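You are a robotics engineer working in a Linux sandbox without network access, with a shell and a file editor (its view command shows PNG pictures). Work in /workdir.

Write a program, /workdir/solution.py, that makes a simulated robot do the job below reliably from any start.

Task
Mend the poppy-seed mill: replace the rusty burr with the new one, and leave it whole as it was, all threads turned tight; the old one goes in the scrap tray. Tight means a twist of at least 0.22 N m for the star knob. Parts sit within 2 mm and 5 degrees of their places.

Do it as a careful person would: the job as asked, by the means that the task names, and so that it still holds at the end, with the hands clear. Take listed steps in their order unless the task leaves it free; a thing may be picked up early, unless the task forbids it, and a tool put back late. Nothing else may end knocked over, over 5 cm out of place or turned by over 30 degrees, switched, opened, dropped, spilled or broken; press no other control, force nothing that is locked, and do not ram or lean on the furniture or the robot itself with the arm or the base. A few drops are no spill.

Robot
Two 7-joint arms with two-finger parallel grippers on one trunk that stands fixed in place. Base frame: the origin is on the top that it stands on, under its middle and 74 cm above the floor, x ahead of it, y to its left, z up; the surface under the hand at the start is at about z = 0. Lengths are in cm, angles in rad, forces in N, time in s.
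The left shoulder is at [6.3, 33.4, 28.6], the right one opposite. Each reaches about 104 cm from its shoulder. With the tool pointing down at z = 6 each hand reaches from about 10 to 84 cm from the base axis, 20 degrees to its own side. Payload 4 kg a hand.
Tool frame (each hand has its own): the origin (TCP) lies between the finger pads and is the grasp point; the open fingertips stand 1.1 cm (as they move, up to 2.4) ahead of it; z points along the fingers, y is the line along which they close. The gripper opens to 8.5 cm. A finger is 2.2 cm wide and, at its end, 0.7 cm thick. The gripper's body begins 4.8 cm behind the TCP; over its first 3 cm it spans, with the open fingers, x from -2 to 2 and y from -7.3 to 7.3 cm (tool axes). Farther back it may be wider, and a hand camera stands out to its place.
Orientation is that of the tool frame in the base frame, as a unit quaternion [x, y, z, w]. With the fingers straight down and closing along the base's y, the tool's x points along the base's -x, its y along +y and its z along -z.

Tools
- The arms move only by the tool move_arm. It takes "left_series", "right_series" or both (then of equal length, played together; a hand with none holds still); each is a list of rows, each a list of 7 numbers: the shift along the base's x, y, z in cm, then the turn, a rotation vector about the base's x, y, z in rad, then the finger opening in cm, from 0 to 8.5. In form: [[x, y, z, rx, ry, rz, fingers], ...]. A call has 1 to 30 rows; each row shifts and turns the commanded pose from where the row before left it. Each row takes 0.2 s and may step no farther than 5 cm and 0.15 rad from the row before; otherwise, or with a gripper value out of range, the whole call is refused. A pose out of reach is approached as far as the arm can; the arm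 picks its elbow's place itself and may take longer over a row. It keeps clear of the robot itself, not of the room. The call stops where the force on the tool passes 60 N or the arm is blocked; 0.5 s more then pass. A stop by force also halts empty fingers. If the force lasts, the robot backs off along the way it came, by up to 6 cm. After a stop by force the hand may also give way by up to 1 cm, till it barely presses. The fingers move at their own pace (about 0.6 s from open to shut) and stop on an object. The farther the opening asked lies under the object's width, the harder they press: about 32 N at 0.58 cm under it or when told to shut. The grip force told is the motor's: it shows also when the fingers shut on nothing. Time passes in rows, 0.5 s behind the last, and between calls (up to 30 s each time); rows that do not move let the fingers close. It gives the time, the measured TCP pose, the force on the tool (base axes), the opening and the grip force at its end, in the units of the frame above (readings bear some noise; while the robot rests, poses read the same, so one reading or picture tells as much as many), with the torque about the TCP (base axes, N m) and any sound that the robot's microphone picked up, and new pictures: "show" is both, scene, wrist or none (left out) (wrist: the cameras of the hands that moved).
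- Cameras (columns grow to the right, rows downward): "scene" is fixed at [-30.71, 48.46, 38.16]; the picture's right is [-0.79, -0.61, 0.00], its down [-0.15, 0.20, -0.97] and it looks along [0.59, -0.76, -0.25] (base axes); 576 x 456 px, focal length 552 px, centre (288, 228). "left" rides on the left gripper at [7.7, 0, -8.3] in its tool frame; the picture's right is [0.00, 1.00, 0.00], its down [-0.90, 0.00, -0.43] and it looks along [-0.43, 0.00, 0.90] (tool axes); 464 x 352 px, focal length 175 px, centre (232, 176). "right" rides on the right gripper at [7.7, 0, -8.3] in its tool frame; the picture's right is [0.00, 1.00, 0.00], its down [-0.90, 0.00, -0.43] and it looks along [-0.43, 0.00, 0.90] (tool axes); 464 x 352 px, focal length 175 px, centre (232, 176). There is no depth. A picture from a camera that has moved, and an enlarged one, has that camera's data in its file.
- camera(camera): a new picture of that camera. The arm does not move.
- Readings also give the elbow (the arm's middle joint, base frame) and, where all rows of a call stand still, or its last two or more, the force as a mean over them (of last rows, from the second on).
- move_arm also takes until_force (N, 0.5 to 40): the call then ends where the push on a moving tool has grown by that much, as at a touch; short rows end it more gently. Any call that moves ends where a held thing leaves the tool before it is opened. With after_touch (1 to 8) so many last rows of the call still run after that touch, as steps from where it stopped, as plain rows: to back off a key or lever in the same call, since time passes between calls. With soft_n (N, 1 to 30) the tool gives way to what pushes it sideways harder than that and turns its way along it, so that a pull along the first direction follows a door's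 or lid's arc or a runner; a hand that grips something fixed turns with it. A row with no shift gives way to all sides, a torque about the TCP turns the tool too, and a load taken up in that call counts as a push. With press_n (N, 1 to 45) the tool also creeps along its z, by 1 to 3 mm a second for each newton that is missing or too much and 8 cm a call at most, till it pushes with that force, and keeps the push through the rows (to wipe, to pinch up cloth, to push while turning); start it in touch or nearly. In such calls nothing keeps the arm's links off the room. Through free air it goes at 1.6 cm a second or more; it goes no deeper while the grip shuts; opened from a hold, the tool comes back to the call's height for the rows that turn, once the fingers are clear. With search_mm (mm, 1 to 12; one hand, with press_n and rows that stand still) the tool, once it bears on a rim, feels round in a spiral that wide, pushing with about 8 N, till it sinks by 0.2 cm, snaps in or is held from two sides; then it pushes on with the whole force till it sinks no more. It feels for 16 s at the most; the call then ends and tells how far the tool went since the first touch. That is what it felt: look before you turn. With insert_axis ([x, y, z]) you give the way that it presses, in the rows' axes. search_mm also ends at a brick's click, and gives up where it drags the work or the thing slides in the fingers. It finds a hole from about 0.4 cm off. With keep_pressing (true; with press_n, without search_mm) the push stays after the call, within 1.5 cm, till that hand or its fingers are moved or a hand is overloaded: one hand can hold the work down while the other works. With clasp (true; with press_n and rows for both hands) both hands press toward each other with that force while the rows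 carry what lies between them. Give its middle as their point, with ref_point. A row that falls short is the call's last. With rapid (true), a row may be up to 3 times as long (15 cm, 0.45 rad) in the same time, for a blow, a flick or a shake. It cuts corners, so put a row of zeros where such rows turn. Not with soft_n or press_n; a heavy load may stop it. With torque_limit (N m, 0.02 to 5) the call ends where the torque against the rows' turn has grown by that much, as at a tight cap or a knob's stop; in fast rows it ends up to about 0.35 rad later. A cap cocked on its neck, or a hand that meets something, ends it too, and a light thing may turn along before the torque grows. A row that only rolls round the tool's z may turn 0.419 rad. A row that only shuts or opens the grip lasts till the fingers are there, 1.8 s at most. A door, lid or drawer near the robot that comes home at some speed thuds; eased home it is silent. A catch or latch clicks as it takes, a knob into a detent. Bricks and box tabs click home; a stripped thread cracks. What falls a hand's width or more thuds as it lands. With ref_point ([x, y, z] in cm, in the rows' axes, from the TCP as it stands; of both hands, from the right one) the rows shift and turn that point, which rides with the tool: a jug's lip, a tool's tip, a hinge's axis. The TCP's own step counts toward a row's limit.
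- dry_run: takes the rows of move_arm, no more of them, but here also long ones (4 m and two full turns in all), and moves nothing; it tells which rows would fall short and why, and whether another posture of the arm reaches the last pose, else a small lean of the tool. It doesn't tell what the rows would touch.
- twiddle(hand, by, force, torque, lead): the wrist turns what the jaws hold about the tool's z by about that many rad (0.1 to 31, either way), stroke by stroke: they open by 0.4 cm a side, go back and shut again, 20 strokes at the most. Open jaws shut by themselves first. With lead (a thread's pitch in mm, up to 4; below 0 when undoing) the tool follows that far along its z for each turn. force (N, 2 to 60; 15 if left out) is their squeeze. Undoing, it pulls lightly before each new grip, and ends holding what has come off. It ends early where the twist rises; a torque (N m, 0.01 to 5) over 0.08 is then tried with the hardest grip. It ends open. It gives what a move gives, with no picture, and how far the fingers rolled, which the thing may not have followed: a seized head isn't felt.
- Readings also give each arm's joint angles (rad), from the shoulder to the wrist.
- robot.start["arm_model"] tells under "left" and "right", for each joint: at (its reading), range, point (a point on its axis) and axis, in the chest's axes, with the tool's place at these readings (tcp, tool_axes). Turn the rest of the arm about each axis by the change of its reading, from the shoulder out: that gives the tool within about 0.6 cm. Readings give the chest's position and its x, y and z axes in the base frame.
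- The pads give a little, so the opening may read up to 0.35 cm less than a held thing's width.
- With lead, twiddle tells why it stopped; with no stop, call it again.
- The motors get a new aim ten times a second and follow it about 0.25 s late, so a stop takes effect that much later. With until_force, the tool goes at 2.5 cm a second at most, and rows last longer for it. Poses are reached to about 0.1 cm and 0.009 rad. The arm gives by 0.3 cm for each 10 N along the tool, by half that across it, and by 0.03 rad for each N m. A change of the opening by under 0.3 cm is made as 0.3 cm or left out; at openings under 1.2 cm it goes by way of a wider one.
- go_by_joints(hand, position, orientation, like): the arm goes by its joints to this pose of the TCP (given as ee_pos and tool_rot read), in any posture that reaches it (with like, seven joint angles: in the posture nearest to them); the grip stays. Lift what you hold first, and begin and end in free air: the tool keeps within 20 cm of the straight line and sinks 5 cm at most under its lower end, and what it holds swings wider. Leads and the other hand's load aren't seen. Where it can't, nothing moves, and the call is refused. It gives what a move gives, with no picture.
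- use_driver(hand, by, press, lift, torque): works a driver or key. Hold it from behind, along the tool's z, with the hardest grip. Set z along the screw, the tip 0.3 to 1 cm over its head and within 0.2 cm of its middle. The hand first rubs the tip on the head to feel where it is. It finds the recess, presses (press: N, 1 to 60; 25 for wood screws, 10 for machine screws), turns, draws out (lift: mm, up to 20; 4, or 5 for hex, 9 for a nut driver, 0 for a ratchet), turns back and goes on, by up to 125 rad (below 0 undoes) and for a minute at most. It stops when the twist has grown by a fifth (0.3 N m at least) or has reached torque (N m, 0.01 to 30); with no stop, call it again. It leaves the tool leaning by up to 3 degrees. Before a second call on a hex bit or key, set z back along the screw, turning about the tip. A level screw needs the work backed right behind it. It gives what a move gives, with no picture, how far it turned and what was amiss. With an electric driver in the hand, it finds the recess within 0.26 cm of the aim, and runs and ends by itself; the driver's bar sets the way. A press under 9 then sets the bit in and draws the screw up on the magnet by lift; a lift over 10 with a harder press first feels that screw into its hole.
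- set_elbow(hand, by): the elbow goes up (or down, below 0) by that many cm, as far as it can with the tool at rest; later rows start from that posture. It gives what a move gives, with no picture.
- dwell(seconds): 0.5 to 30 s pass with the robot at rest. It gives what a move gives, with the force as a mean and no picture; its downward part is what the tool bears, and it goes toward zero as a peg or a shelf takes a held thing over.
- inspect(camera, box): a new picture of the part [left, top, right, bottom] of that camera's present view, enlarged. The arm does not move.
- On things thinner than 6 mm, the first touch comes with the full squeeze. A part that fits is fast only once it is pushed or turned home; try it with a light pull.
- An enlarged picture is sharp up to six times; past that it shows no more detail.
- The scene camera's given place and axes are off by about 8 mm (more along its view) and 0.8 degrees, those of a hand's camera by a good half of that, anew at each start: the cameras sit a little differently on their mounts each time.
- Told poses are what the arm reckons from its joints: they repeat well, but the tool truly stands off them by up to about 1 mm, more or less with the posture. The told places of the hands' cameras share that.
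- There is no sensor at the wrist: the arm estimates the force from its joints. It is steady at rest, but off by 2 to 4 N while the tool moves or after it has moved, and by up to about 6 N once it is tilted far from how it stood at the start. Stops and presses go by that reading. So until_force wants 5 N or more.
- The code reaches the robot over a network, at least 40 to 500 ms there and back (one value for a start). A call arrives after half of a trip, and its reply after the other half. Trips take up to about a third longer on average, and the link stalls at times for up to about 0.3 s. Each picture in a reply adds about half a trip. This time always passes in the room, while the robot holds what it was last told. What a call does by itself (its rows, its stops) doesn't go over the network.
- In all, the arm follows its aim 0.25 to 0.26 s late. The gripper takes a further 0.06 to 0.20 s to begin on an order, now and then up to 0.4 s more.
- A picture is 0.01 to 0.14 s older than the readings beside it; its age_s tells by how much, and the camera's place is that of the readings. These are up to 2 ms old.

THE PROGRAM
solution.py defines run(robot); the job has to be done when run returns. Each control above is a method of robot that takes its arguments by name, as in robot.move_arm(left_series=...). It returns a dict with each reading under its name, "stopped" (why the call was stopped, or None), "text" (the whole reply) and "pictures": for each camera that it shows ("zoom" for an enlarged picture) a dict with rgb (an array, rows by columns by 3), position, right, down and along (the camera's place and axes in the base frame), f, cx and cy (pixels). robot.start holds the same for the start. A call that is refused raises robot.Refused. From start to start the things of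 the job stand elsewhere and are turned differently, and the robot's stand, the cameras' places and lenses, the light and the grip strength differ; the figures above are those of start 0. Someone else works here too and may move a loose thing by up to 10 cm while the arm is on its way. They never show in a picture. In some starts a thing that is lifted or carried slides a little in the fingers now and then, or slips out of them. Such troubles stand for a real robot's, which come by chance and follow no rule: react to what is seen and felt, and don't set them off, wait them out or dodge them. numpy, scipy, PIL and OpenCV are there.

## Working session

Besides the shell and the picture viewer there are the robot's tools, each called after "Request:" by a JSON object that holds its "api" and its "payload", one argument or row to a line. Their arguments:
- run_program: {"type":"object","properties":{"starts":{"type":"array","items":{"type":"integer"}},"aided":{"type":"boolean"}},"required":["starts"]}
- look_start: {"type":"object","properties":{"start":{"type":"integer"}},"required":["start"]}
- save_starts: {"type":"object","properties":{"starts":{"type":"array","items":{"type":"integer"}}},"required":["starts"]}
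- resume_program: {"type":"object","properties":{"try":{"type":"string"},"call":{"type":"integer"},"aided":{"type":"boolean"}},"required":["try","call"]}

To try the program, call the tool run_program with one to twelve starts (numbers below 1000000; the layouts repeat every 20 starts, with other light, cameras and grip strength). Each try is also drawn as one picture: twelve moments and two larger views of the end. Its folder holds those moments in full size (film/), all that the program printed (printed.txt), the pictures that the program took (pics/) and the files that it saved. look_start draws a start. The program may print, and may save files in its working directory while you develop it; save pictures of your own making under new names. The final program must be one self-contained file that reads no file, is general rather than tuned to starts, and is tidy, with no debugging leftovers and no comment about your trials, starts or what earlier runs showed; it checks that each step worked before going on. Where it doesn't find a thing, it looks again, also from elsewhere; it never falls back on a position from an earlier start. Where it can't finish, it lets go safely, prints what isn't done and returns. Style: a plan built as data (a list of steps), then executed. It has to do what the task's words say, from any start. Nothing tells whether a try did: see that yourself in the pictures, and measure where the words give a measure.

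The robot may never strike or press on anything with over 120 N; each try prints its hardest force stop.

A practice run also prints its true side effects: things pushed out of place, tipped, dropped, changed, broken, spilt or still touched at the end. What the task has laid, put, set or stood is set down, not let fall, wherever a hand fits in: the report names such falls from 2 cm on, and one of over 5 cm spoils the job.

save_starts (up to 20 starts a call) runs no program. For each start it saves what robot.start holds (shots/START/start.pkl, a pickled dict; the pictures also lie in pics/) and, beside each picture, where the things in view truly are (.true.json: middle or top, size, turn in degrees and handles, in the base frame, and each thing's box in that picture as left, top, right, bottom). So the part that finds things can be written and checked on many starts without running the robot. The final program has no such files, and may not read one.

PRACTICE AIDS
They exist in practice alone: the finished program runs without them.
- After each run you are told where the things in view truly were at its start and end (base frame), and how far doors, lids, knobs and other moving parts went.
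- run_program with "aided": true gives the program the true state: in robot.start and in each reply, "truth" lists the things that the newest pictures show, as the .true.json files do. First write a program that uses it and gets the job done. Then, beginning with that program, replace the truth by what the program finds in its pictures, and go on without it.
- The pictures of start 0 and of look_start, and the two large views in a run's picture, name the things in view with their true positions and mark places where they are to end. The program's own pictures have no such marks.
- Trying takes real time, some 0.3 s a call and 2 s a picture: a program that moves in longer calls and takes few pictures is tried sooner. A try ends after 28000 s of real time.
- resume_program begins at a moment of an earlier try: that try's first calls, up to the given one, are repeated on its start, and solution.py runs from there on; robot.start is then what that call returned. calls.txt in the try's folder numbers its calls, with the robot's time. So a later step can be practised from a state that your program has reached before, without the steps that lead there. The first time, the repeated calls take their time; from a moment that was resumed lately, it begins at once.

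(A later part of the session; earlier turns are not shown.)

```bash
cd /workdir; cat my/src/00_head.py my/src/10_kin.py my/src/20_room.py my/src/42_arm.py my/src/58_crew.py
```

```text
"""Mends the poppy-seed mill: takes it apart, scraps the rusty burr, and builds it up with the new one."""
from contextlib import suppress
from dataclasses import dataclass, replace
from functools import cached_property
from operator import attrgetter, itemgetter

import cv2
import numpy as np
from scipy import ndimage
from scipy.optimize import least_squares
from scipy.spatial.transform import Rotation


# ---------------------------------------------------------------- geometry of the robot
# A pose is [x, y, z, heading, lean]: the hand camera stands on the heading's side of the
# tool, and the fingers point down, leaning toward the heading.

UP = np.array([0.0, 0.0, 1.0])
LINK_RADIUS = 5.0
HAND_BALLS = np.array([  # tool x, y, z, radius
    [0, 0, -7, 3.2], [0, 5.2, -6, 2.2], [0, -5.2, -6, 2.2], [0, 0, -11, 4.3], [0, 0, -16, 4.8],
    [8.6, 0, -10, 3.0], [-4.6, 0, -12, 2.6], [5.2, 2.5, -18, 3.0], [5.2, -2.5, -18, 3.0]])
MAST_RODS = [((0, 0, 0), (0, 0, 6), 5.0), ((5.5, 0, 10), (-8, 0, 10), 3.3), ((1, 0, 10), (-14, 0, 75), 2.5)]


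def tool_axes(poses):
    """Rotation matrices (tool to base) of poses."""
    heading, lean = poses[..., 3], poses[..., 4, None]
    ahead = np.stack([np.cos(heading), np.sin(heading), 0 * heading], -1)
    x = ahead * np.cos(lean) + UP * np.sin(lean)
    z = ahead * np.sin(lean) - UP * np.cos(lean)
    return np.stack([x, np.cross(z, x), z], -1)


def pose_of(place, axes):
    x, y, z = axes.T
    return np.array([*place, np.arctan2(y[0], -y[1]), np.arctan2(x[2], -z[2])])


def pose_at(place, heading, lean=0.0, point=(0, 0, 0)):
    """The pose(s) that bring a point of the tool frame to a place."""
    pose = np.stack(np.broadcast_arrays(*np.asarray(place, float).T, heading, lean), -1).astype(float)
    pose[..., :3] -= tool_axes(pose) @ np.asarray(point, float)
    return pose


def raised(pose, by):
    return pose + by * np.array([0, 0, 1.0, 0, 0])


def at_height(pose, z):
    pose = np.array(pose)
    pose[..., 2] = z
    return pose


def wrap(angle, period=2 * np.pi):
    return (angle + period / 2) % period - period / 2


def unit(vector):
    return vector / np.linalg.norm(vector, axis=-1, keepdims=True)


def flat(heading):
    return np.array([np.cos(heading), np.sin(heading), 0.0])


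def tip_ahead(width):
    """How far the fingertips stand ahead of the TCP at an opening."""
    return np.interp(width, (0, 3.4, 5.6, 8.5), (2.4, 2.2, 1.9, 1.1))


def finger_balls(width):
    return [(0, side * (width / 2 + out), z, radius)
            for side in (-1, 1) for out, z, radius in ((0.3, tip_ahead(width) - 1.0, 1.0), (1.3, -2.0, 1.6))]


def rod_balls(start, end, radius, count):
    """Balls (x, y, z, radius) strung between two points."""
    share = np.linspace(0, 1, count)[:, None]
    centres = np.asarray(start, float)[..., None, :] * (1 - share) + np.asarray(end, float)[..., None, :] * share
    return np.concatenate([centres, np.full(centres.shape[:-1] + (1,), radius)], -1)


class Chain:
    """Kinematics of one arm, for many postures at once."""

    def __init__(self, model, chest):
        self.zero = np.array(model["at"])
        self.low, self.high = np.array(model["range"]).T
        self.points = np.array(model["point"]) + chest
        self.axes = unit(np.array(model["axis"]))
        self.tcp = np.array(model["tcp"]) + chest
        self.tool = np.array(model["tool_axes"]).T
        self.skew = np.cross(np.eye(3), self.axes[:, None, :])

    def forward(self, joints):
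        """TCP, tool axes, joint points and joint axes."""
        turn = np.tile(np.eye(3), (len(joints), 1, 1))
        shift = np.zeros((len(joints), 3))
        points, axes = [], []
        for k, skew in enumerate(self.skew):
            points.append(turn @ self.points[k] + shift)
            axes.append(turn @ self.axes[k])
            angle = (joints[:, k] - self.zero[k])[:, None, None]
            turn = turn @ (np.eye(3) + np.sin(angle) * skew + (1 - np.cos(angle)) * (skew @ skew))
            shift = points[-1] - turn @ self.points[k]
        return turn @ self.tcp + shift, turn @ self.tool, np.stack(points, 1), np.stack(axes, 1)

    def step(self, joints, poses):
        """The least joint motion toward nearby poses, and how dexterous the arm is there."""
        goal = tool_axes(poses)
        for _ in range(2):
            tcp, tool, points, axes = self.forward(joints)
            error = np.concatenate([(poses[:, :3] - tcp) / 100, np.cross(tool, goal, axis=1).sum(2) / 2], 1)
            columns = np.concatenate([np.cross(axes, tcp[:, None] - points) / 100, axes], 2)
            gram = columns.transpose(0, 2, 1) @ columns + 1e-5 * np.eye(6)
            joints = joints + np.clip(columns @ np.linalg.solve(gram, error[..., None]), -0.5, 0.5)[..., 0]
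        return joints, np.sqrt(np.linalg.det(gram))

    def easy_postures(self, place):
        """Postures far from the joints' limits with the fingers straight down at a place, and their poses."""
        bearing = np.arctan2(*(place - self.points[0])[1::-1])
        joints = np.array([[swing - bearing, 0.5, -swing, 1.0, 0, 1.6, 0] for swing in (-0.9, 0, 0.9)])
        poses = pose_at(place, [pose_of(place, axes)[3] for axes in self.forward(joints)[1]])
        for _ in range(6):
            joints, _ = self.step(joints, poses)
        return joints, poses

    def balls(self, joints, tips):
        """Balls that cover the arm beyond its shoulder, the hand, and last the `tips` (balls of the tool frame)."""
        tcp, tool, points, _ = self.forward(joints)
        hand = np.array([*HAND_BALLS, *tips])
        centres = tcp[:, None] + hand[:, :3] @ tool.transpose(0, 2, 1)
        radii = np.broadcast_to(hand[:, 3:], centres.shape[:2] + (1,))
        return np.concatenate([
            rod_balls(points[:, 2], points[:, 3], LINK_RADIUS, 4),
            rod_balls(points[:, 3], points[:, 5], LINK_RADIUS, 7),
            rod_balls(points[:, 5], points[:, 6], LINK_RADIUS, 4),
            np.concatenate([centres, radii], 2)], 1)


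# ---------------------------------------------------------------- finding a way through the room

ROOM_CORNER = np.array([-40, -75, 0])
ROOM_SHAPE = (125, 150, 60)  # cells of 1 cm
CELLS = np.stack(np.indices(ROOM_SHAPE[:2]), -1) + ROOM_CORNER[:2]


def cell_of(place):
    return tuple(np.round(place - ROOM_CORNER)[:2].astype(int))


class Room:
    """Clearances from a height map, from balls of the robot, and from the things of the job."""

    def __init__(self, heights, balls):
        levels = np.arange(ROOM_SHAPE[2])
        taken = levels < heights[..., None]
        for x, y, z, radius in balls:
            across = ((CELLS - (x, y)) ** 2).sum(-1)
            near = across < radius ** 2
            taken[near] |= across[near][:, None] + (levels - z) ** 2 < radius ** 2
        self.distance = ndimage.distance_transform_edt(~taken).astype(np.float32) - 0.5

    def gaps(self, balls, posts):
        """The gap round each ball; posts are upright cylinders (x, y, radius, top)."""
        index = np.moveaxis(balls[..., :3] - ROOM_CORNER, -1, 0)
        gaps = ndimage.map_coordinates(self.distance, index, order=1, mode="nearest")
        low = balls[..., 2] < max((top for *_, top in posts), default=0) + 10
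        x, y, z, _ = balls[low].T
        for post_x, post_y, radius, top in posts:
            out = np.maximum(np.hypot(x - post_x, y - post_y) - radius, 0)
            gaps[low] = np.minimum(gaps[low], np.hypot(out, np.maximum(z - top, 0)))
        return gaps - balls[..., 3]


@dataclass
class Stop:
    """A place that a hand is to visit, with the choices that it has there."""

    poses: np.ndarray        # choice, step, pose; the first step is in free air
    tips: list               # balls of the fingers and of what they carry, in the tool frame
    posts: list              # to keep clear of on the way there
    work_posts: list = ()    # to keep clear of in the later steps
    extra_cost: np.ndarray = 0.0


@dataclass
class Route:
    cost: float
    joints: np.ndarray       # at its end
    pose: np.ndarray
    fresh_start: tuple = ()  # the joints and pose that the arm goes to first, if any
    way: np.ndarray = None   # the poses that lead to the first stop


class Planner:
    """Rehearses the arm's motion through a list of stops and keeps the choices that go best."""

    BEAM = 8
    CRUISE_HEIGHTS = (0.0, 16.0, 27.0, 36.0)

    def __init__(self, chain, room):
        self.chain, self.room = chain, room

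    def best(self, routes, stops):
        """The cheapest way for any of the routes to go on through the stops, or None."""
        for stop in stops:
            routes = self.extend(routes, stop)
            if not routes:
                return None
        return routes[0]

    def extend(self, routes, stop):
        extra_cost = np.broadcast_to(stop.extra_cost, len(stop.poses))
        options, ways, cost = [], [], []
        for route in routes:
            for choice, poses in enumerate(stop.poses):
                short = wrap(poses[0, 3] - route.pose[3])
                lowest = max(route.pose[2], poses[0, 2])
                for turn in (short, short - np.copysign(2 * np.pi, short)):
                    steps = poses + [0, 0, 0, route.pose[3] + turn - poses[0, 3], 0]
                    for height in {max(lowest, height) for height in self.CRUISE_HEIGHTS}:
                        options.append((route, choice))
                        ways.append([route.pose, at_height(route.pose, height), at_height(steps[0], height), *steps])
                        cost.append(route.cost + extra_cost[choice] + 0.08 * abs(turn) + 0.04 * (height - lowest))
        ways, cost, joints = np.array(ways), np.array(cost), np.array([route.joints for route, _ in options])
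        for leg in range(ways.shape[1] - 1):
            alive = np.isfinite(cost)
            if not alive.any():
                return []
            joints[alive], strain = self.rehearse(joints[alive], ways[alive, leg], ways[alive, leg + 1], stop, leg > 2)
            cost[alive] += strain
        kept = {}
        for k in np.argsort(cost)[:np.isfinite(cost).sum()]:
            route, choice = options[k]
            way = ways[k, 1:4] if route.way is None else route.way
            kept.setdefault((choice, round(joints[k, 6])),
                            replace(route, cost=cost[k], joints=joints[k], pose=ways[k, -1], way=way))
        return list(kept.values())[:self.BEAM]

    def rehearse(self, joints, start, end, stop, at_work):
        """The postures after a straight leg, and its strain: infinite where it can't be done."""
        span = np.abs(end - start)
        count = int(np.ceil(max(np.linalg.norm(span[:, :3], axis=1).max() / 3.0, span[:, 3:].max() / 0.2)))
        joints, strain = joints.copy(), np.zeros(len(joints))
        first_margin, first_gap = self.slack(joints, stop, at_work)
        for share in np.linspace(0, 1, count + 1)[1:]:
            going = np.isfinite(strain) & span.any(1)
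            if not going.any():
                break
            after, dexterity = self.chain.step(joints[going], (start + share * (end - start))[going])
            margin, gap = self.slack(after, stop, at_work)
            here = (np.maximum(1 - margin / 0.3, 0).max(1) ** 2 + np.maximum(1 - gap / 5, 0) ** 2
                    + np.maximum(1 - dexterity / 0.04, 0) ** 2)
            barred = ((margin < np.minimum(0.04, first_margin[going] - 0.03)).any(1)
                      | (gap < np.minimum(0.5, first_gap[going] - 0.3))
                      | (dexterity < 0.006) | (np.abs(after - joints[going]).max(1) > 0.6))
            joints[going], strain[going] = after, np.where(barred, np.inf, np.maximum(strain[going], here))
        return joints, strain

    def slack(self, joints, stop, at_work):
        """How far each joint is from its limit, and the least gap; the tips may come closer than the rest."""
        balls = self.chain.balls(joints, stop.tips)
        gaps = self.room.gaps(balls, stop.work_posts if at_work else stop.posts)
        body = slice(-len(stop.tips))
        gaps[:, body] = np.minimum(gaps[:, body], balls[:, body, 2] - balls[:, body, 3])
        gaps[:, body.stop:] += 1.0 if at_work else 0.0
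        return np.minimum(joints - self.chain.low, self.chain.high - joints), gaps.min(1)


# ---------------------------------------------------------------- driving an arm

class Trouble(Exception):
    """A step didn't go as it should."""


def tool_frame(pose):
    return Frame(pose[:3], tool_axes(pose))


class Arm:
    """One arm: its latest readings, the pose that it was last told, and its motions."""

    MAX_ROWS = 30
    OPEN = 8.5

    def __init__(self, robot, name):
        self.robot, self.name = robot, name
        self.chain = Chain(robot.start["arm_model"][name], np.array(robot.start["chest position"]))
        self.shoulder = self.chain.points[0] * (1, 1, 0)
        self.side = np.sign(self.shoulder[1])
        self.opening = self.OPEN
        self.note(robot.start)
        self.aim = self.tool

    def note(self, reply):
        self.joints = np.array(reply[f"{self.name}_joint angles"])
        self.tool = Frame(np.array(reply[f"{self.name}_ee_pos"]),
                          Rotation.from_quat(reply[f"{self.name}_tool_rot"]).as_matrix())
        self.twist = reply[f"{self.name}_ft_torque"][2]
        self.width = reply[f"{self.name}_gripper_width"]
        self.squeeze = reply[f"{self.name}_finger_force"]
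        self.stopped = reply["stopped"]

    @property
    def pose(self):
        return pose_of(self.aim.place, self.aim.axes)

    @property
    def holds(self):
        return self.opening == 0 and self.width > 0.8 and self.squeeze > 5

    def follow(self, way, pace=3.0, turn_pace=0.13, **options):
        """Goes through poses whose headings run on from the present one; tells whether it got there."""
        poses = [self.pose]
        for goal in way:
            start = poses[-1]
            count = max(np.linalg.norm(goal[:3] - start[:3]) / pace, np.linalg.norm(goal[3:] - start[3:]) / turn_pace)
            if count > 0.01 or len(way) == 1:
                poses.extend(np.linspace(start, goal, max(1, int(np.ceil(count - 1e-6))) + 1)[1:])
        return all(self.play(np.array(poses[first:first + self.MAX_ROWS]), **options)
                   for first in range(1, len(poses), self.MAX_ROWS))

    def play(self, poses, **options):
        """Makes one call with a row for each pose. Raises Trouble where the load is lost."""
        held = self.holds
        places = np.vstack([self.aim.place, poses[:, :3]])
        axes = np.concatenate([self.aim.axes[None], tool_axes(poses)])
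        turns = Rotation.from_matrix(axes[1:] @ axes[:-1].transpose(0, 2, 1)).as_rotvec()
        rows = np.column_stack([np.diff(places, axis=0), turns, np.full(len(poses), self.opening)])
        self.note(self.robot.move_arm(**{f"{self.name}_series": rows.tolist()}, **options))
        if not self.stopped and "press_n" not in options and np.linalg.norm(self.tool.place - places[-1]) > 1.0:
            self.stopped = "it fell short"
        self.aim = self.tool if self.stopped or "press_n" in options else Frame(places[-1], axes[-1])
        if held and (not self.holds or "left the tool" in (self.stopped or "")):
            raise Trouble("it slipped out of the fingers")
        return not self.stopped

    def move_to(self, pose, **options):
        heading = self.pose[3]
        return self.follow([np.array([*pose[:3], heading + wrap(pose[3] - heading), pose[4]])], **options)

    def rise(self, by, **options):
        return self.follow([raised(self.pose, by)], **options)

    def settle_at(self, pose, point=(0, 0, 0)):
        """Goes to a nearby pose in free air, and corrects what the readings show to be left at a point of the tool."""
        arrived = self.move_to(pose, pace=1.0)
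        for _ in range(3):
            if not arrived or np.linalg.norm((self.tool.outer(point) - self.aim.outer(point)) * (1, 1, 0.5)) < 0.05:
                break
            turn = Rotation.from_matrix(self.tool.axes @ self.aim.axes.T).as_rotvec()
            self.aim = self.aim.moved(0.6 * (self.tool.place - self.aim.place), 0.6 * turn)
            arrived = self.move_to(pose)
        return arrived

    def set_fingers(self, opening):
        self.opening = opening
        self.note(self.robot.move_arm(**{f"{self.name}_series": [[0, 0, 0, 0, 0, 0, opening]]}))

    def twiddle(self, **options):
        self.note(self.robot.twiddle(hand=self.name, **options))
        self.aim = self.tool
        self.opening = 0.0 if self.squeeze > 5 else self.width

    def go_by_joints(self, joints, pose):
        orientation = Rotation.from_matrix(tool_axes(pose)).as_quat()
        self.note(self.robot.go_by_joints(hand=self.name, position=pose[:3].tolist(), orientation=orientation.tolist(),
                                          like=joints.tolist()))
        self.aim = self.tool

    def dwell(self, seconds):
        self.note(self.robot.dwell(seconds=seconds))


# ---------------------------------------------------------------- getting the hands about

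HEADINGS = np.radians(np.arange(0, 360, 15))
HIGH = 40.0  # a height from which an arm may go by its joints


class NoWay(Trouble):
    """No arm gets to a place."""


class Crew:
    """Both arms: which of them is at work, and how it gets to where it is needed."""

    EASY = 2.0  # the cost of a route that needs no bettering

    def __init__(self, robot, bench):
        self.bench = bench
        self.arms = [Arm(robot, "left"), Arm(robot, "right")]
        self.arm, self.resting = self.arms[0], set()
        self.free_height = 0.0

    def other(self, arm):
        return self.arms[arm is self.arms[0]]

    def free_stop(self, poses, extra_cost=0.0):
        return Stop(np.array(poses)[:, None], finger_balls(Arm.OPEN), self.bench.posts(), extra_cost=extra_cost)

    def room(self, arms_in_the_way=()):
        balls = [rod_balls(start, end, radius, int(np.linalg.norm(np.subtract(start, end))) + 2)
                 for start, end, radius in MAST_RODS]
        balls += [rod_balls(arm.shoulder, arm.chain.points[0], 5.5, 15) for arm in self.arms]
        balls += [arm.chain.balls(arm.joints[None], finger_balls(arm.width))[0] for arm in arms_in_the_way]
        return Room(self.bench.heights(), np.concatenate(balls))

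    def awkwardness(self):
        """For each cell of the table, how much speaks against working there."""
        reaches = [np.linalg.norm(CELLS - arm.shoulder[:2], axis=-1) for arm in self.arms]
        return (0.25 * np.maximum(13 - self.room().distance[:, :, 14], 0)
                + sum(0.1 * np.maximum(30 - reach, 0) + 0.03 * np.maximum(reach - 58, 0) for reach in reaches))

    def route(self, arm, planner, stops):
        """The best route from the arm's present posture or, with an empty hand, from an easier one."""
        routes = [planner.best([Route(0.0, arm.joints, arm.pose)], stops)]
        if not arm.holds and (routes[0] is None or routes[0].cost > self.EASY * len(stops)):
            postures = zip(*arm.chain.easy_postures(arm.shoulder + 42 * flat(-0.35 * arm.side) + HIGH * UP))
            routes.append(planner.best([Route(1.0, *posture, posture) for posture in postures], stops))
        return min(filter(None, routes), key=attrgetter("cost"), default=None)

    def go(self, arm, stops):
        """Brings an arm to the first of the stops, in a way that suits the later ones."""
        route = self.route(arm, Planner(arm.chain, self.room([self.other(arm)])), stops)
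        if route is None:
            raise NoWay(f"the {arm.name} hand finds no way")
        self.resting.discard(arm)
        self.free_height = 0.0
        way = route.way
        if route.fresh_start:
            arm.move_to(at_height(arm.pose, max(HIGH, arm.pose[2])) * (1, 1, 1, 1, 0))
            arm.go_by_joints(*route.fresh_start)
            way = way + [0, 0, 0, 2 * np.pi * np.round((arm.pose[3] - route.fresh_start[1][3]) / (2 * np.pi)), 0]
        if not arm.follow(way):
            raise Trouble(f"the {arm.name} hand was stopped: {arm.stopped}")
        self.free_height = way[-1, 2] if arm is self.arm else 0.0

    def back_out(self, **options):
        """Raises the hand at work to the height from which it came down; tells whether it got there."""
        by = self.free_height - self.arm.pose[2]
        return by < 0.1 or self.arm.rise(by, **options)

    def choose(self, plans):
        """Sets to work the arm that does best with any of the plans (lists of stops), and returns that plan."""
        offers = []
        for arm in sorted(self.arms, key=lambda arm: arm is not self.arm):
            planner = Planner(arm.chain, self.room(self.resting - {arm}))
            for stops in plans:
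                if route := self.route(arm, planner, stops):
                    offers.append((route.cost / len(stops) + 0.5 * (arm in self.resting), arm, stops))
            if self.other(arm) in self.resting and offers and min(offers, key=itemgetter(0))[0] < self.EASY:
                break
        if not offers:
            raise NoWay("neither hand finds a way")
        _, self.arm, stops = min(offers, key=itemgetter(0))
        self.rest(self.other(self.arm))
        return stops

    def rest(self, arm):
        if arm not in self.resting:
            self.go(arm, [self.free_stop(pose_at((32, 45 * arm.side, 40), HEADINGS[[0, 2, -2]]))])
            self.resting.add(arm)
```

```bash
cd /workdir; cat my/src/41_models.py my/src/54_bench.py my/src/56_eye.py
```

```text
def burr_shape(cone, faces):
    return Shape(
        sections=[(faces, [(0.45, 0.2), (0.45, 0), (2.8, 0), (2.8, 0.2)]),
                  (cone, [(0.45, 0.1), (2.8, 0.1), (2.8, 1.1), (1.3, 2.7), (0.45, 2.7)]),
                  (faces, [(0.45, 2.6), (1.3, 2.6), (1.2, 2.8), (0.45, 2.8)])],
        edges=[ring(1.2, 2.8), ring(0.44, 2.8), ring(2.79, 1.1), ring(2.79, 0)])


NEW_SHAPE, OLD_SHAPE = burr_shape("mirror", "grey"), burr_shape("rust", "rust")
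MILL_SHAPE = Shape(
    sections=[("red", [(0, 2.0), (5.7, 2.0), (5.6, 2.7), (3.6, 3.1), (3.6, 4.7), (0, 4.7)]),
              ("mirror", [(0, 4.6), (5.0, 4.6), (5.79, 5.97), (5.46, 5.97), (4.9, 4.93), (0, 4.93)]),
              ("red", [(0, 4.9), (2.0, 4.9), (2.0, 7.2), (0, 7.2)]),
              ("mirror", [(0, 7.2), (0.4, 7.2), (0.4, 17.7), (0.3, 17.8), (0, 17.8)])],
    blocks=[("wood", (-7.4, -7.4, 0.4), (7.4, 7.4, 1.7))],
    edges=[ring(5.79, 5.97), ring(5.46, 5.97), ring(4.9, 4.93), ring(2.0, 7.2), ring(0.3, 17.8),
           *square(7.47, 7.47, 1.7, 0.8)],
    period=np.pi / 2)
HOPPER_SHAPE = Shape(
    sections=[("red", [(2.9, 0), (3.58, 0), (3.58, 2.0), (2.3, 2.2), (1.8, 2.2), (2.9, 0)]),
              ("mirror", [(1.9, 2.2), (2.3, 2.2), (4.3, 5.15), (3.97, 5.15), (1.9, 2.2)]),
              ("red", [(0.45, 1.8), (1.0, 1.8), (1.0, 7.55), (0.45, 7.55)])],
    blocks=[("red", (0.9, -0.64, 5.5), (9.3, 0.64, 5.9)), ("wood", (7.6, -0.9, 5.9), (9.4, 0.9, 9.6))],
    edges=[ring(4.3, 5.15), ring(3.97, 5.15), ring(1.0, 7.5), ring(0.47, 7.52), ring(3.58, 0.2)],
    handle=[line((1.5, y, 5.85), (7, y, 5.85), 30) for y in (-0.66, 0.66)],
    period=2 * np.pi)
COLLAR_SHAPE = Shape(
    sections=[("brass", [(0.45, 0), (1.3, 0), (1.3, 1.2), (0.45, 1.2)])],
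    edges=[ring(1.3, 1.11), ring(0.45, 1.15), ring(1.3, 0.08), ring(0.45, 0.05)])
KNOB_SHAPE = Shape(
    sections=[("black", [(0.4, 0), (1.0, 0), (1.0, 1.0), (1.55, 1.1), (1.65, 1.3), (1.65, 1.7), (1.65, 2.2),
                         (1.35, 2.5), (0, 2.5)])],
    edges=[ring(1.5, 2.5, 0.2), ring(1.79, 2.18, 0.23), ring(1.79, 1.3, 0.23), ring(1.0, 0.05)],
    period=np.pi / 3)
TRAY_SHAPE = Shape(
    blocks=[("grey", (-5.3, -4.6, 0), (5.3, 4.6, 0.4)),
            *(("grey", (x - 0.1, -4.0, 0), (x + 0.1, 4.0, 2.1)) for x in (-5.4, 5.4)),
            *(("grey", (-4.8, y - 0.1, 0), (4.8, y + 0.1, 2.1)) for y in (-4.65, 4.65))],
    edges=square(5.57, 4.82, 2.2, 1.1),
    period=np.pi)


def hand_shape(width):
    """The parts of a gripper that its camera sees, in the tool frame."""
    blocks = [("grey", (-2.4, -4.5, -7), (2.4, 4.5, -4.6))]
    for half, thick, back, short in ((1.25, 1.0, -1.8, -0.1), (1.5, 2.2, -3, 1.6), (2.2, 5.0, -6, 3.6)):
        front = tip_ahead(width) - short
        blocks += [("grey", (-half, width / 2 - 0.1, back), (half, width / 2 + thick, front)),
                   ("grey", (-half, -width / 2 - thick, back), (half, 0.1 - width / 2, front))]
    return Shape(blocks=blocks)


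@dataclass(frozen=True, eq=False)
class Thing:
    name: str
    shape: Shape
    bulk: tuple          # balls (x, y, z, radius) that cover it
    patch: tuple         # what it looks like from afar: colour, height, radius
    rests: tuple = ()    # how it may lie when it has toppled: tilt and spin, in degrees

    def balls(self, frame):
        return [(*frame.outer(ball[:3]), ball[3]) for ball in self.bulk]


@dataclass(frozen=True, eq=False)
class Part(Thing):
    seat: float = 0.0    # the height of its underside on the mill
    mouth: float = 0.0   # how far up in it the bore begins
    waist: tuple = ()    # where it is taken: height, width, and how far the fingertips reach below that
    belt: tuple = ()     # the height and width at which it is taken when it has toppled
    lean: float = 0.0    # of the hand, so that the spindle passes in front of the gripper's body


SPINDLE_TOP = 17.8
THREAD_PITCH = 1.25  # mm
HEXAGON_PLAY = 0.15  # how far a burr turns either way on its seat
TRAY_FLOOR, BOARD_TOP, DISH_FLOOR = 0.4, 1.7, 4.9
BURR = dict(bulk=[(0, 0, 0.8, 2.6)], seat=7.2, waist=(0.55, 5.6, 0.85), belt=(0.55, 5.6), lean=np.radians(41),
            rests=[(133, 0), (180, 0), (90, 0)])
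MILL = Thing("mill", MILL_SHAPE, patch=("wood", 1.7, 8.5),
             bulk=[(0, 0, -5.8, 7.5), *((x, y, -1.3, 3.0) for x in (-4.8, 4.8) for y in (-4.8, 4.8)),
                   (0, 0, 0.2, 5.8), (0, 0, 5.2, 2.0), (0, 0, 17.3, 0.5)])
TRAY = Thing("scrap tray", TRAY_SHAPE, patch=("grey", 1.0, 5.0),
             bulk=[(x, y, 1.6, 0.6) for wall in TRAY_SHAPE.edges for x, y, _ in wall[1::5]])
KNOB = Part("star knob", KNOB_SHAPE, [(0, 0, 1.0, 1.8)], ("black", 1.8, 1.6), seat=17.0, waist=(1.75, 3.4, 1.05),
            belt=(1.75, 3.4), rests=[(tilt, spin) for tilt in (55, 90, 180) for spin in (0, 30)])
COLLAR = Part("brass collar", COLLAR_SHAPE, [(0, 0, 0.5, 1.3)], ("brass", 0.9, 1.3), seat=15.8,
              waist=(0.6, 2.6, 0.45), belt=(0.6, 2.6), rests=[(90, 0)])
HOPPER = Part("hopper", HOPPER_SHAPE, [(0, 0, 3.0, 4.3), (5.5, 0, 5.2, 1.3), (8.5, 0, 8.0, 1.6)], ("red", 3.5, 4.3),
              seat=8.2, mouth=1.8, waist=(6.6, 1.9, 1.5), belt=(1.0, 7.1), rests=[(82, -60), (82, 60)])
OLD_BURR = Part("rusty burr", OLD_SHAPE, patch=("rust", 1.6, 2.6), **BURR)
NEW_BURR = Part("new burr", NEW_SHAPE, patch=("grey", 2.2, 2.0), **BURR)


# ---------------------------------------------------------------- what is known of the table

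TALLEST = 27       # what hasn't been seen yet is taken to stand this high
TOPPLED = 0.35     # a part that leans by more than this doesn't stand
ORIGIN = Frame.at((0, 0, 0))


class Bench:
    """Where the things of the job are, and how high anything else may stand."""

    def __init__(self):
        self.places = {part: (MILL, Frame.at(part.seat * UP)) for part in (OLD_BURR, HOPPER, COLLAR, KNOB)}
        self.last_seen = {}
        self.tops = np.full(ROOM_SHAPE[:2], TALLEST)

    def carrier(self, thing):
        """The mill or the arm that a thing rides on, if any."""
        return self.places.get(thing, (None,))[0]

    def knows(self, thing):
        return thing in self.places and (self.carrier(thing) is not MILL or MILL in self.places)

    def frame_of(self, carrier):
        return ORIGIN if carrier is None else self.frame(MILL) if carrier is MILL else carrier.tool

    def own_frame(self, thing):
        """Where a thing is on its carrier."""
        return self.places[thing][1]

    def frame(self, thing):
        return self.frame_of(self.carrier(thing)).times(self.own_frame(thing))

    def put(self, thing, frame, carrier=None):
        if carrier is None:
            self.tops[np.linalg.norm(CELLS - frame.place[:2], axis=-1) < 1.3 * thing.patch[2] + 2.5] = 0
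            if frame.tilt < TOPPLED:
                frame = Frame.at((*frame.place[:2], self.floor(frame.place) * isinstance(thing, Part)), frame.heading)
        self.places[thing] = carrier, self.frame_of(carrier).inverse().times(frame)

    def lose(self, thing):
        if self.knows(thing):
            self.last_seen[thing] = self.frame(thing)
        self.places.pop(thing, None)

    def whereabouts(self, thing):
        """Where a thing is or was last, if it has ever been seen."""
        return self.frame(thing) if self.knows(thing) else self.last_seen.get(thing)

    def with_riders(self, thing):
        return [thing, *(part for part in self.places if self.carrier(part) is thing)]

    def body(self, thing):
        return [(thing.shape, ORIGIN), *((part.shape, self.own_frame(part)) for part in self.with_riders(thing)[1:])]

    def others(self, but):
        return [thing for thing in self.places if thing not in but and self.knows(thing)]

    def solids(self, but):
        return [(thing.shape, self.frame(thing)) for thing in self.others(but)]

    def posts(self, but=()):
        """Upright cylinders round all that isn't in a hand."""
        return [(x, y, radius, z + radius) for thing in self.others(but) if self.carrier(thing) in (None, MILL)
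                for x, y, z, radius in thing.balls(self.frame(thing))]

    def floor(self, place):
        """The height at which a loose part lies at a place."""
        for thing, half_x, half_y, height in ((TRAY, 5.5, 4.75, TRAY_FLOOR), (MILL, 7.5, 7.5, BOARD_TOP)):
            if self.knows(thing) and (np.abs(self.frame(thing).inner(place)[:2]) < (half_x, half_y)).all():
                return DISH_FLOOR if thing is MILL and np.hypot(*self.frame(MILL).inner(place)[:2]) < 5.5 else height
        return 0.0

    def stands_free(self, part):
        frame = self.frame(part)
        return self.carrier(part) is None and frame.tilt < TOPPLED and self.floor(frame.place) == 0

    def in_tray(self, part):
        return self.carrier(part) is None and self.floor(self.frame(part).outer(part.shape.middle)) == TRAY_FLOOR

    def carve(self, view):
        """Nothing stands as high as a point through which the bare table shows."""
        bare = cv2.erode(view.colours["table"], np.ones((3, 3)))
        for level in range(TALLEST):
            pixels = view.pixels(np.dstack([CELLS, np.full(ROOM_SHAPE[:2], level)]))
            free = (view.sample(bare, pixels) > 0.6) & view.covers(pixels)
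            self.tops[free] = np.minimum(self.tops[free], level)

    def table(self):
        """The cells of the table: the least rectangle round the bare part."""
        labels, count = ndimage.label(ndimage.binary_opening(self.tops == 0, iterations=2))
        if count == 0:
            return np.ones(ROOM_SHAPE[:2], bool)
        bare = np.argwhere(labels == np.bincount(labels[labels > 0]).argmax())
        corners = cv2.boxPoints(cv2.minAreaRect(bare[:, ::-1].astype(np.float32)))
        return cv2.fillConvexPoly(np.zeros(ROOM_SHAPE[:2], np.uint8), np.round(corners).astype(np.int32), 1) > 0

    def heights(self):
        return self.tops * self.table()

    def free_spots(self, part, awkwardness, count=5):
        """Places near the mill where a part can stand with room round it, and how unhandy each is."""
        room = ndimage.distance_transform_edt(self.tops == 0)
        for thing in self.others([part]):
            spare = 4.0 if thing in (NEW_BURR, TRAY) else 0.0
            for x, y, _, radius in thing.balls(self.frame(thing)):
                room = np.minimum(room, np.linalg.norm(CELLS - (x, y), axis=-1) - radius - spare)
        cost = (awkwardness + 0.03 * np.linalg.norm(CELLS - self.frame(MILL).place[:2], axis=-1)
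                + 0.2 * np.maximum(1.3 * part.patch[2] + 4 - room, 0)
                + 0.1 * np.maximum(14 - ndimage.distance_transform_edt(self.table()), 0))
        cost[room < part.patch[2] + 1.5] = np.inf
        spots, costs = [], []
        while len(spots) < count and np.isfinite(cost.min()):
            spots.append(np.append(CELLS.reshape(-1, 2)[cost.argmin()], 0.0))
            costs.append(cost.min())
            cost[np.linalg.norm(CELLS - spots[-1][:2], axis=-1) < 8] = np.inf
        if not spots:
            raise Trouble(f"there is no room for the {part.name}")
        return np.array(spots), np.array(costs) - costs[0]


# ---------------------------------------------------------------- looking for the things

FAIR, SURE, PLAIN = 0.3, 0.55, 0.75  # merits of a fit
# How far a thing may be from where it is expected: along, then about, the base's axes.
STANDING = np.array([1.0, 1.0, 0.02, 0.002, 0.002, 0.3])
LYING = np.array([1.0, 1.0, 0.3, 0.15, 0.15, 0.3])
THREADED = np.array([0.1, 0.1, 0.4, 0.002, 0.002, 0.3])
GRIPPED = np.array([0.2, 0.2, 0.5, 0.012, 0.012, 0.1])
ASKEW_CAMERA = np.array([0, 0, 0.5, 0.01, 0.01, 0])


@dataclass
class Sighting:
    merit: float = 0.0
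    frame: Frame = None
    carrier: object = None
    view: View = None


def turned(frame, period):
    """A frame turned about the vertical in steps of 10 degrees, through all that looks different."""
    return [frame.moved(0, angle * UP) for angle in np.arange(0, period - 0.01, np.pi / 18)] or [frame]


def toppled(thing, place, floor):
    """The frames in which a thing may lie toppled with its middle over a place."""
    frames = []
    for tilt, spin in thing.rests:
        for heading in np.radians(np.arange(0, 360 if tilt < 180 else 1, 15)):
            frame = Frame.at((0, 0, 0), heading, *np.radians([tilt, spin]))
            middle, lowest = frame.outer(thing.shape.middle * UP), frame.outer(thing.shape.skin)[:, 2].min()
            frames.append(frame.moved((*(place - middle)[:2], floor - lowest)))
    return frames


class Eye:
    """A hand's camera, and what is made out in its pictures."""

    MAX_ZOOM = 6

    def __init__(self, arm, bench):
        self.arm, self.bench = arm, bench
        self.mount, self.calibrated, self.table_colour = np.zeros(6), False, None
        self.first_picture = arm.robot.start["pictures"][arm.name]
        self.lens = View(self.first_picture, self.mount, None, [])
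        self.offset = arm.tool.inverse().times(self.lens.told)

    def view(self, picture, subjects):
        blockers = [(hand_shape(self.arm.width), self.arm.tool), *self.bench.solids(but=subjects)]
        return View(picture, self.mount, self.table_colour, blockers)

    def overview(self):
        """A whole picture. The first one, taken over the table, tells the table's colour."""
        picture = self.arm.robot.camera(camera=self.arm.name)["pictures"][self.arm.name]
        if self.table_colour is None:
            view = self.view(picture, ())
            pixels = view.pixels(level_shifts(18, 1) + (26, 0, 0))
            self.table_colour = np.median(view.sample(view.smooth, pixels[view.covers(pixels)][None])[0], 0)
            self.bench.carve(self.view(self.first_picture, ()))
        view = self.view(picture, ())
        self.bench.carve(view)
        return view

    def close_up(self, thing, middle, margin):
        """An enlarged picture of a thing, with a margin of so many cm round it."""
        self.lens.camera = self.arm.tool.times(self.offset)
        corners = middle + (thing.shape.reach * 0.9 + margin) * np.vstack([self.lens.camera.axes.T, -self.lens.camera.axes.T])
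        pixels = np.clip(self.lens.pixels(corners), 0, self.lens.size)
        half = self.lens.size / 2 * np.clip((np.ptp(pixels, axis=0) / self.lens.size).max(), 1 / self.MAX_ZOOM, 0.95)
        centre = np.clip((pixels.min(0) + pixels.max(0)) / 2, half, self.lens.size - half)
        reply = self.arm.robot.inspect(camera=self.arm.name, box=[int(v) for v in (*(centre - half), *(centre + half))])
        return self.view(reply["pictures"]["zoom"], self.bench.with_riders(thing))

    def sight(self, view, thing, guesses, shifts, leeway, carrier=None):
        leeway = leeway + (0 if self.calibrated else ASKEW_CAMERA)
        frame, merit = recognise(view, self.bench.body(thing), guesses, shifts, leeway)
        return Sighting(merit, frame, carrier, view)

    def close_up_at(self, thing, frame, margin):
        return self.close_up(thing, frame.outer(thing.shape.middle), margin)

    def sight_loose(self, thing):
        """Looks for a thing on the table just where it was."""
        frame = self.bench.frame(thing)
        return self.sight(self.close_up_at(thing, frame, 1.5), thing, [frame], level_shifts(1.2, 0.12),
                          STANDING if frame.tilt < TOPPLED else LYING)

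    def sight_threaded(self, part):
        """Looks for a part on the spindle."""
        seat = Frame.at(self.bench.frame(MILL).outer(part.seat * UP))
        view = self.close_up(part, seat.outer(part.shape.middle * UP), 1.0 + np.hypot(*part.shape.middle[:2]))
        sighting = self.sight(view, part, turned(seat, part.shape.period), np.arange(0, 0.9, 0.2)[:, None] * UP,
                              THREADED, MILL)
        height = sighting.frame.place[2] - part.seat
        sighting.frame = Frame.at(seat.place + UP * height * (height > 0.3 and self.calibrated), sighting.frame.heading)
        return sighting

    def sight_held(self, part):
        """Looks for a part between the fingers."""
        frame = self.bench.frame(part)
        guesses = turned(frame, part.shape.period) if part is KNOB and frame.tilt < TOPPLED else [frame]
        return self.sight(self.close_up_at(part, frame, 1.0), part, guesses, np.arange(-1, 0.35, 0.1)[:, None] * UP,
                          GRIPPED if frame.tilt < TOPPLED else LYING * 0.5, self.arm)

    def scan(self, thing):
        """Looks for a thing in all of the present view."""
        best = self.sight_threaded(thing) if self.fits_on_spindle(thing) else Sighting()
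        view = self.overview()
        places = likely_places(view, thing, self.bench.whereabouts(thing))
        for place in [place for place in places if self.may_lie_at(thing, place, view)][:4]:
            if best.merit < PLAIN:
                best = max(best, self.sight_near(thing, place), key=attrgetter("merit"))
        return best

    def fits_on_spindle(self, thing):
        """Whether the parts that it rests on, and no others, are on the mill."""
        if not isinstance(thing, Part) or not self.bench.knows(MILL):
            return False
        below = [part.seat for part in self.bench.with_riders(MILL)[1:] if part is not thing]
        return sorted(below) == [part.seat for part in (OLD_BURR, HOPPER, COLLAR) if part.seat < thing.seat]

    def may_lie_at(self, thing, place, view):
        """Whether a place is on the table, in plain sight, and taken neither by the robot nor by another part."""
        hand, tool = view.blockers[0]
        taken = [(self.arm.shoulder * (x, y, 0), 4 + thing.patch[2]) for x, y in ((0, 0), (1, 1), (1, -1))]
        taken += [(self.bench.frame(part).place, 0.7 * part.patch[2]) for part in self.bench.others([thing])
                  if isinstance(part, Part) and self.bench.carrier(part) is None]
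        return (self.bench.table()[cell_of(place)]
                and not hand.hides(tool.inner(place[None]), tool.inner(view.camera.place))[0]
                and all(np.hypot(*(middle - place)[:2]) > radius for middle, radius in taken))

    def sight_near(self, thing, place):
        """Looks for a thing, standing or toppled, round a place where its colour showed."""
        _, height, radius = thing.patch
        reach = 0.8 + 0.4 * radius
        view = self.close_up(thing, place + height * UP, reach + 1)
        shifts = level_shifts(reach, reach / 12)
        heading = (self.bench.whereabouts(thing) or ORIGIN).heading - thing.shape.period / 2
        sightings = [Sighting()]
        may_have_fallen = thing.rests and self.bench.whereabouts(thing)
        for floor in (0.0, TRAY_FLOOR, BOARD_TOP, DISH_FLOOR) if may_have_fallen else (0.0,):
            spot = place + floor * (view.camera.place - place - height * UP) / (view.camera.place[2] - height)
            if floor == self.bench.floor(spot) or not may_have_fallen:
                rough = self.sight(view, thing, turned(Frame.at(spot, heading), thing.shape.period), shifts, STANDING)
                guesses = turned(rough.frame.moved(0, (heading - rough.frame.heading) * UP), thing.shape.period)
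                sightings += [rough, self.sight(view, thing, guesses, level_shifts(0.2, 0.1), STANDING)]
                if may_have_fallen and sightings[-1].merit < PLAIN:
                    sightings.append(self.sight(view, thing, toppled(thing, spot, floor), shifts, LYING))
                    sightings[-1].merit *= 0.85
        for sighting in sightings[1:]:
            sighting.merit *= standing_out(view, self.bench.body(thing), sighting.frame)
        return max(sightings, key=attrgetter("merit"))

    def see(self, thing):
        """Measures anew where a thing is. Raises Trouble where it doesn't show."""
        carrier = self.bench.carrier(thing)
        sighting = (self.sight_held if carrier is self.arm else self.sight_threaded if carrier else self.sight_loose)(thing)
        if carrier is None and sighting.merit < SURE and (elsewhere := self.scan(thing)).merit > SURE:
            sighting = elsewhere
        if sighting.merit < FAIR:
            if carrier is not self.arm:
                self.bench.lose(thing)
            raise Trouble(f"the {thing.name} doesn't show where it should")
        self.bench.put(thing, sighting.frame, sighting.carrier)
        return sighting

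    def calibrate(self, sightings):
        """Finds how the camera sits on its mount from several sightings of the mill."""
        if len(sightings) < 2:
            raise Trouble("there are too few views of the mill")
        mount, quality = calibrate([s.view for s in sightings], self.bench.body(MILL), [s.frame for s in sightings])
        if quality < FAIR:
            raise Trouble("the views of the mill don't agree")
        self.mount, self.calibrated = mount, True
```

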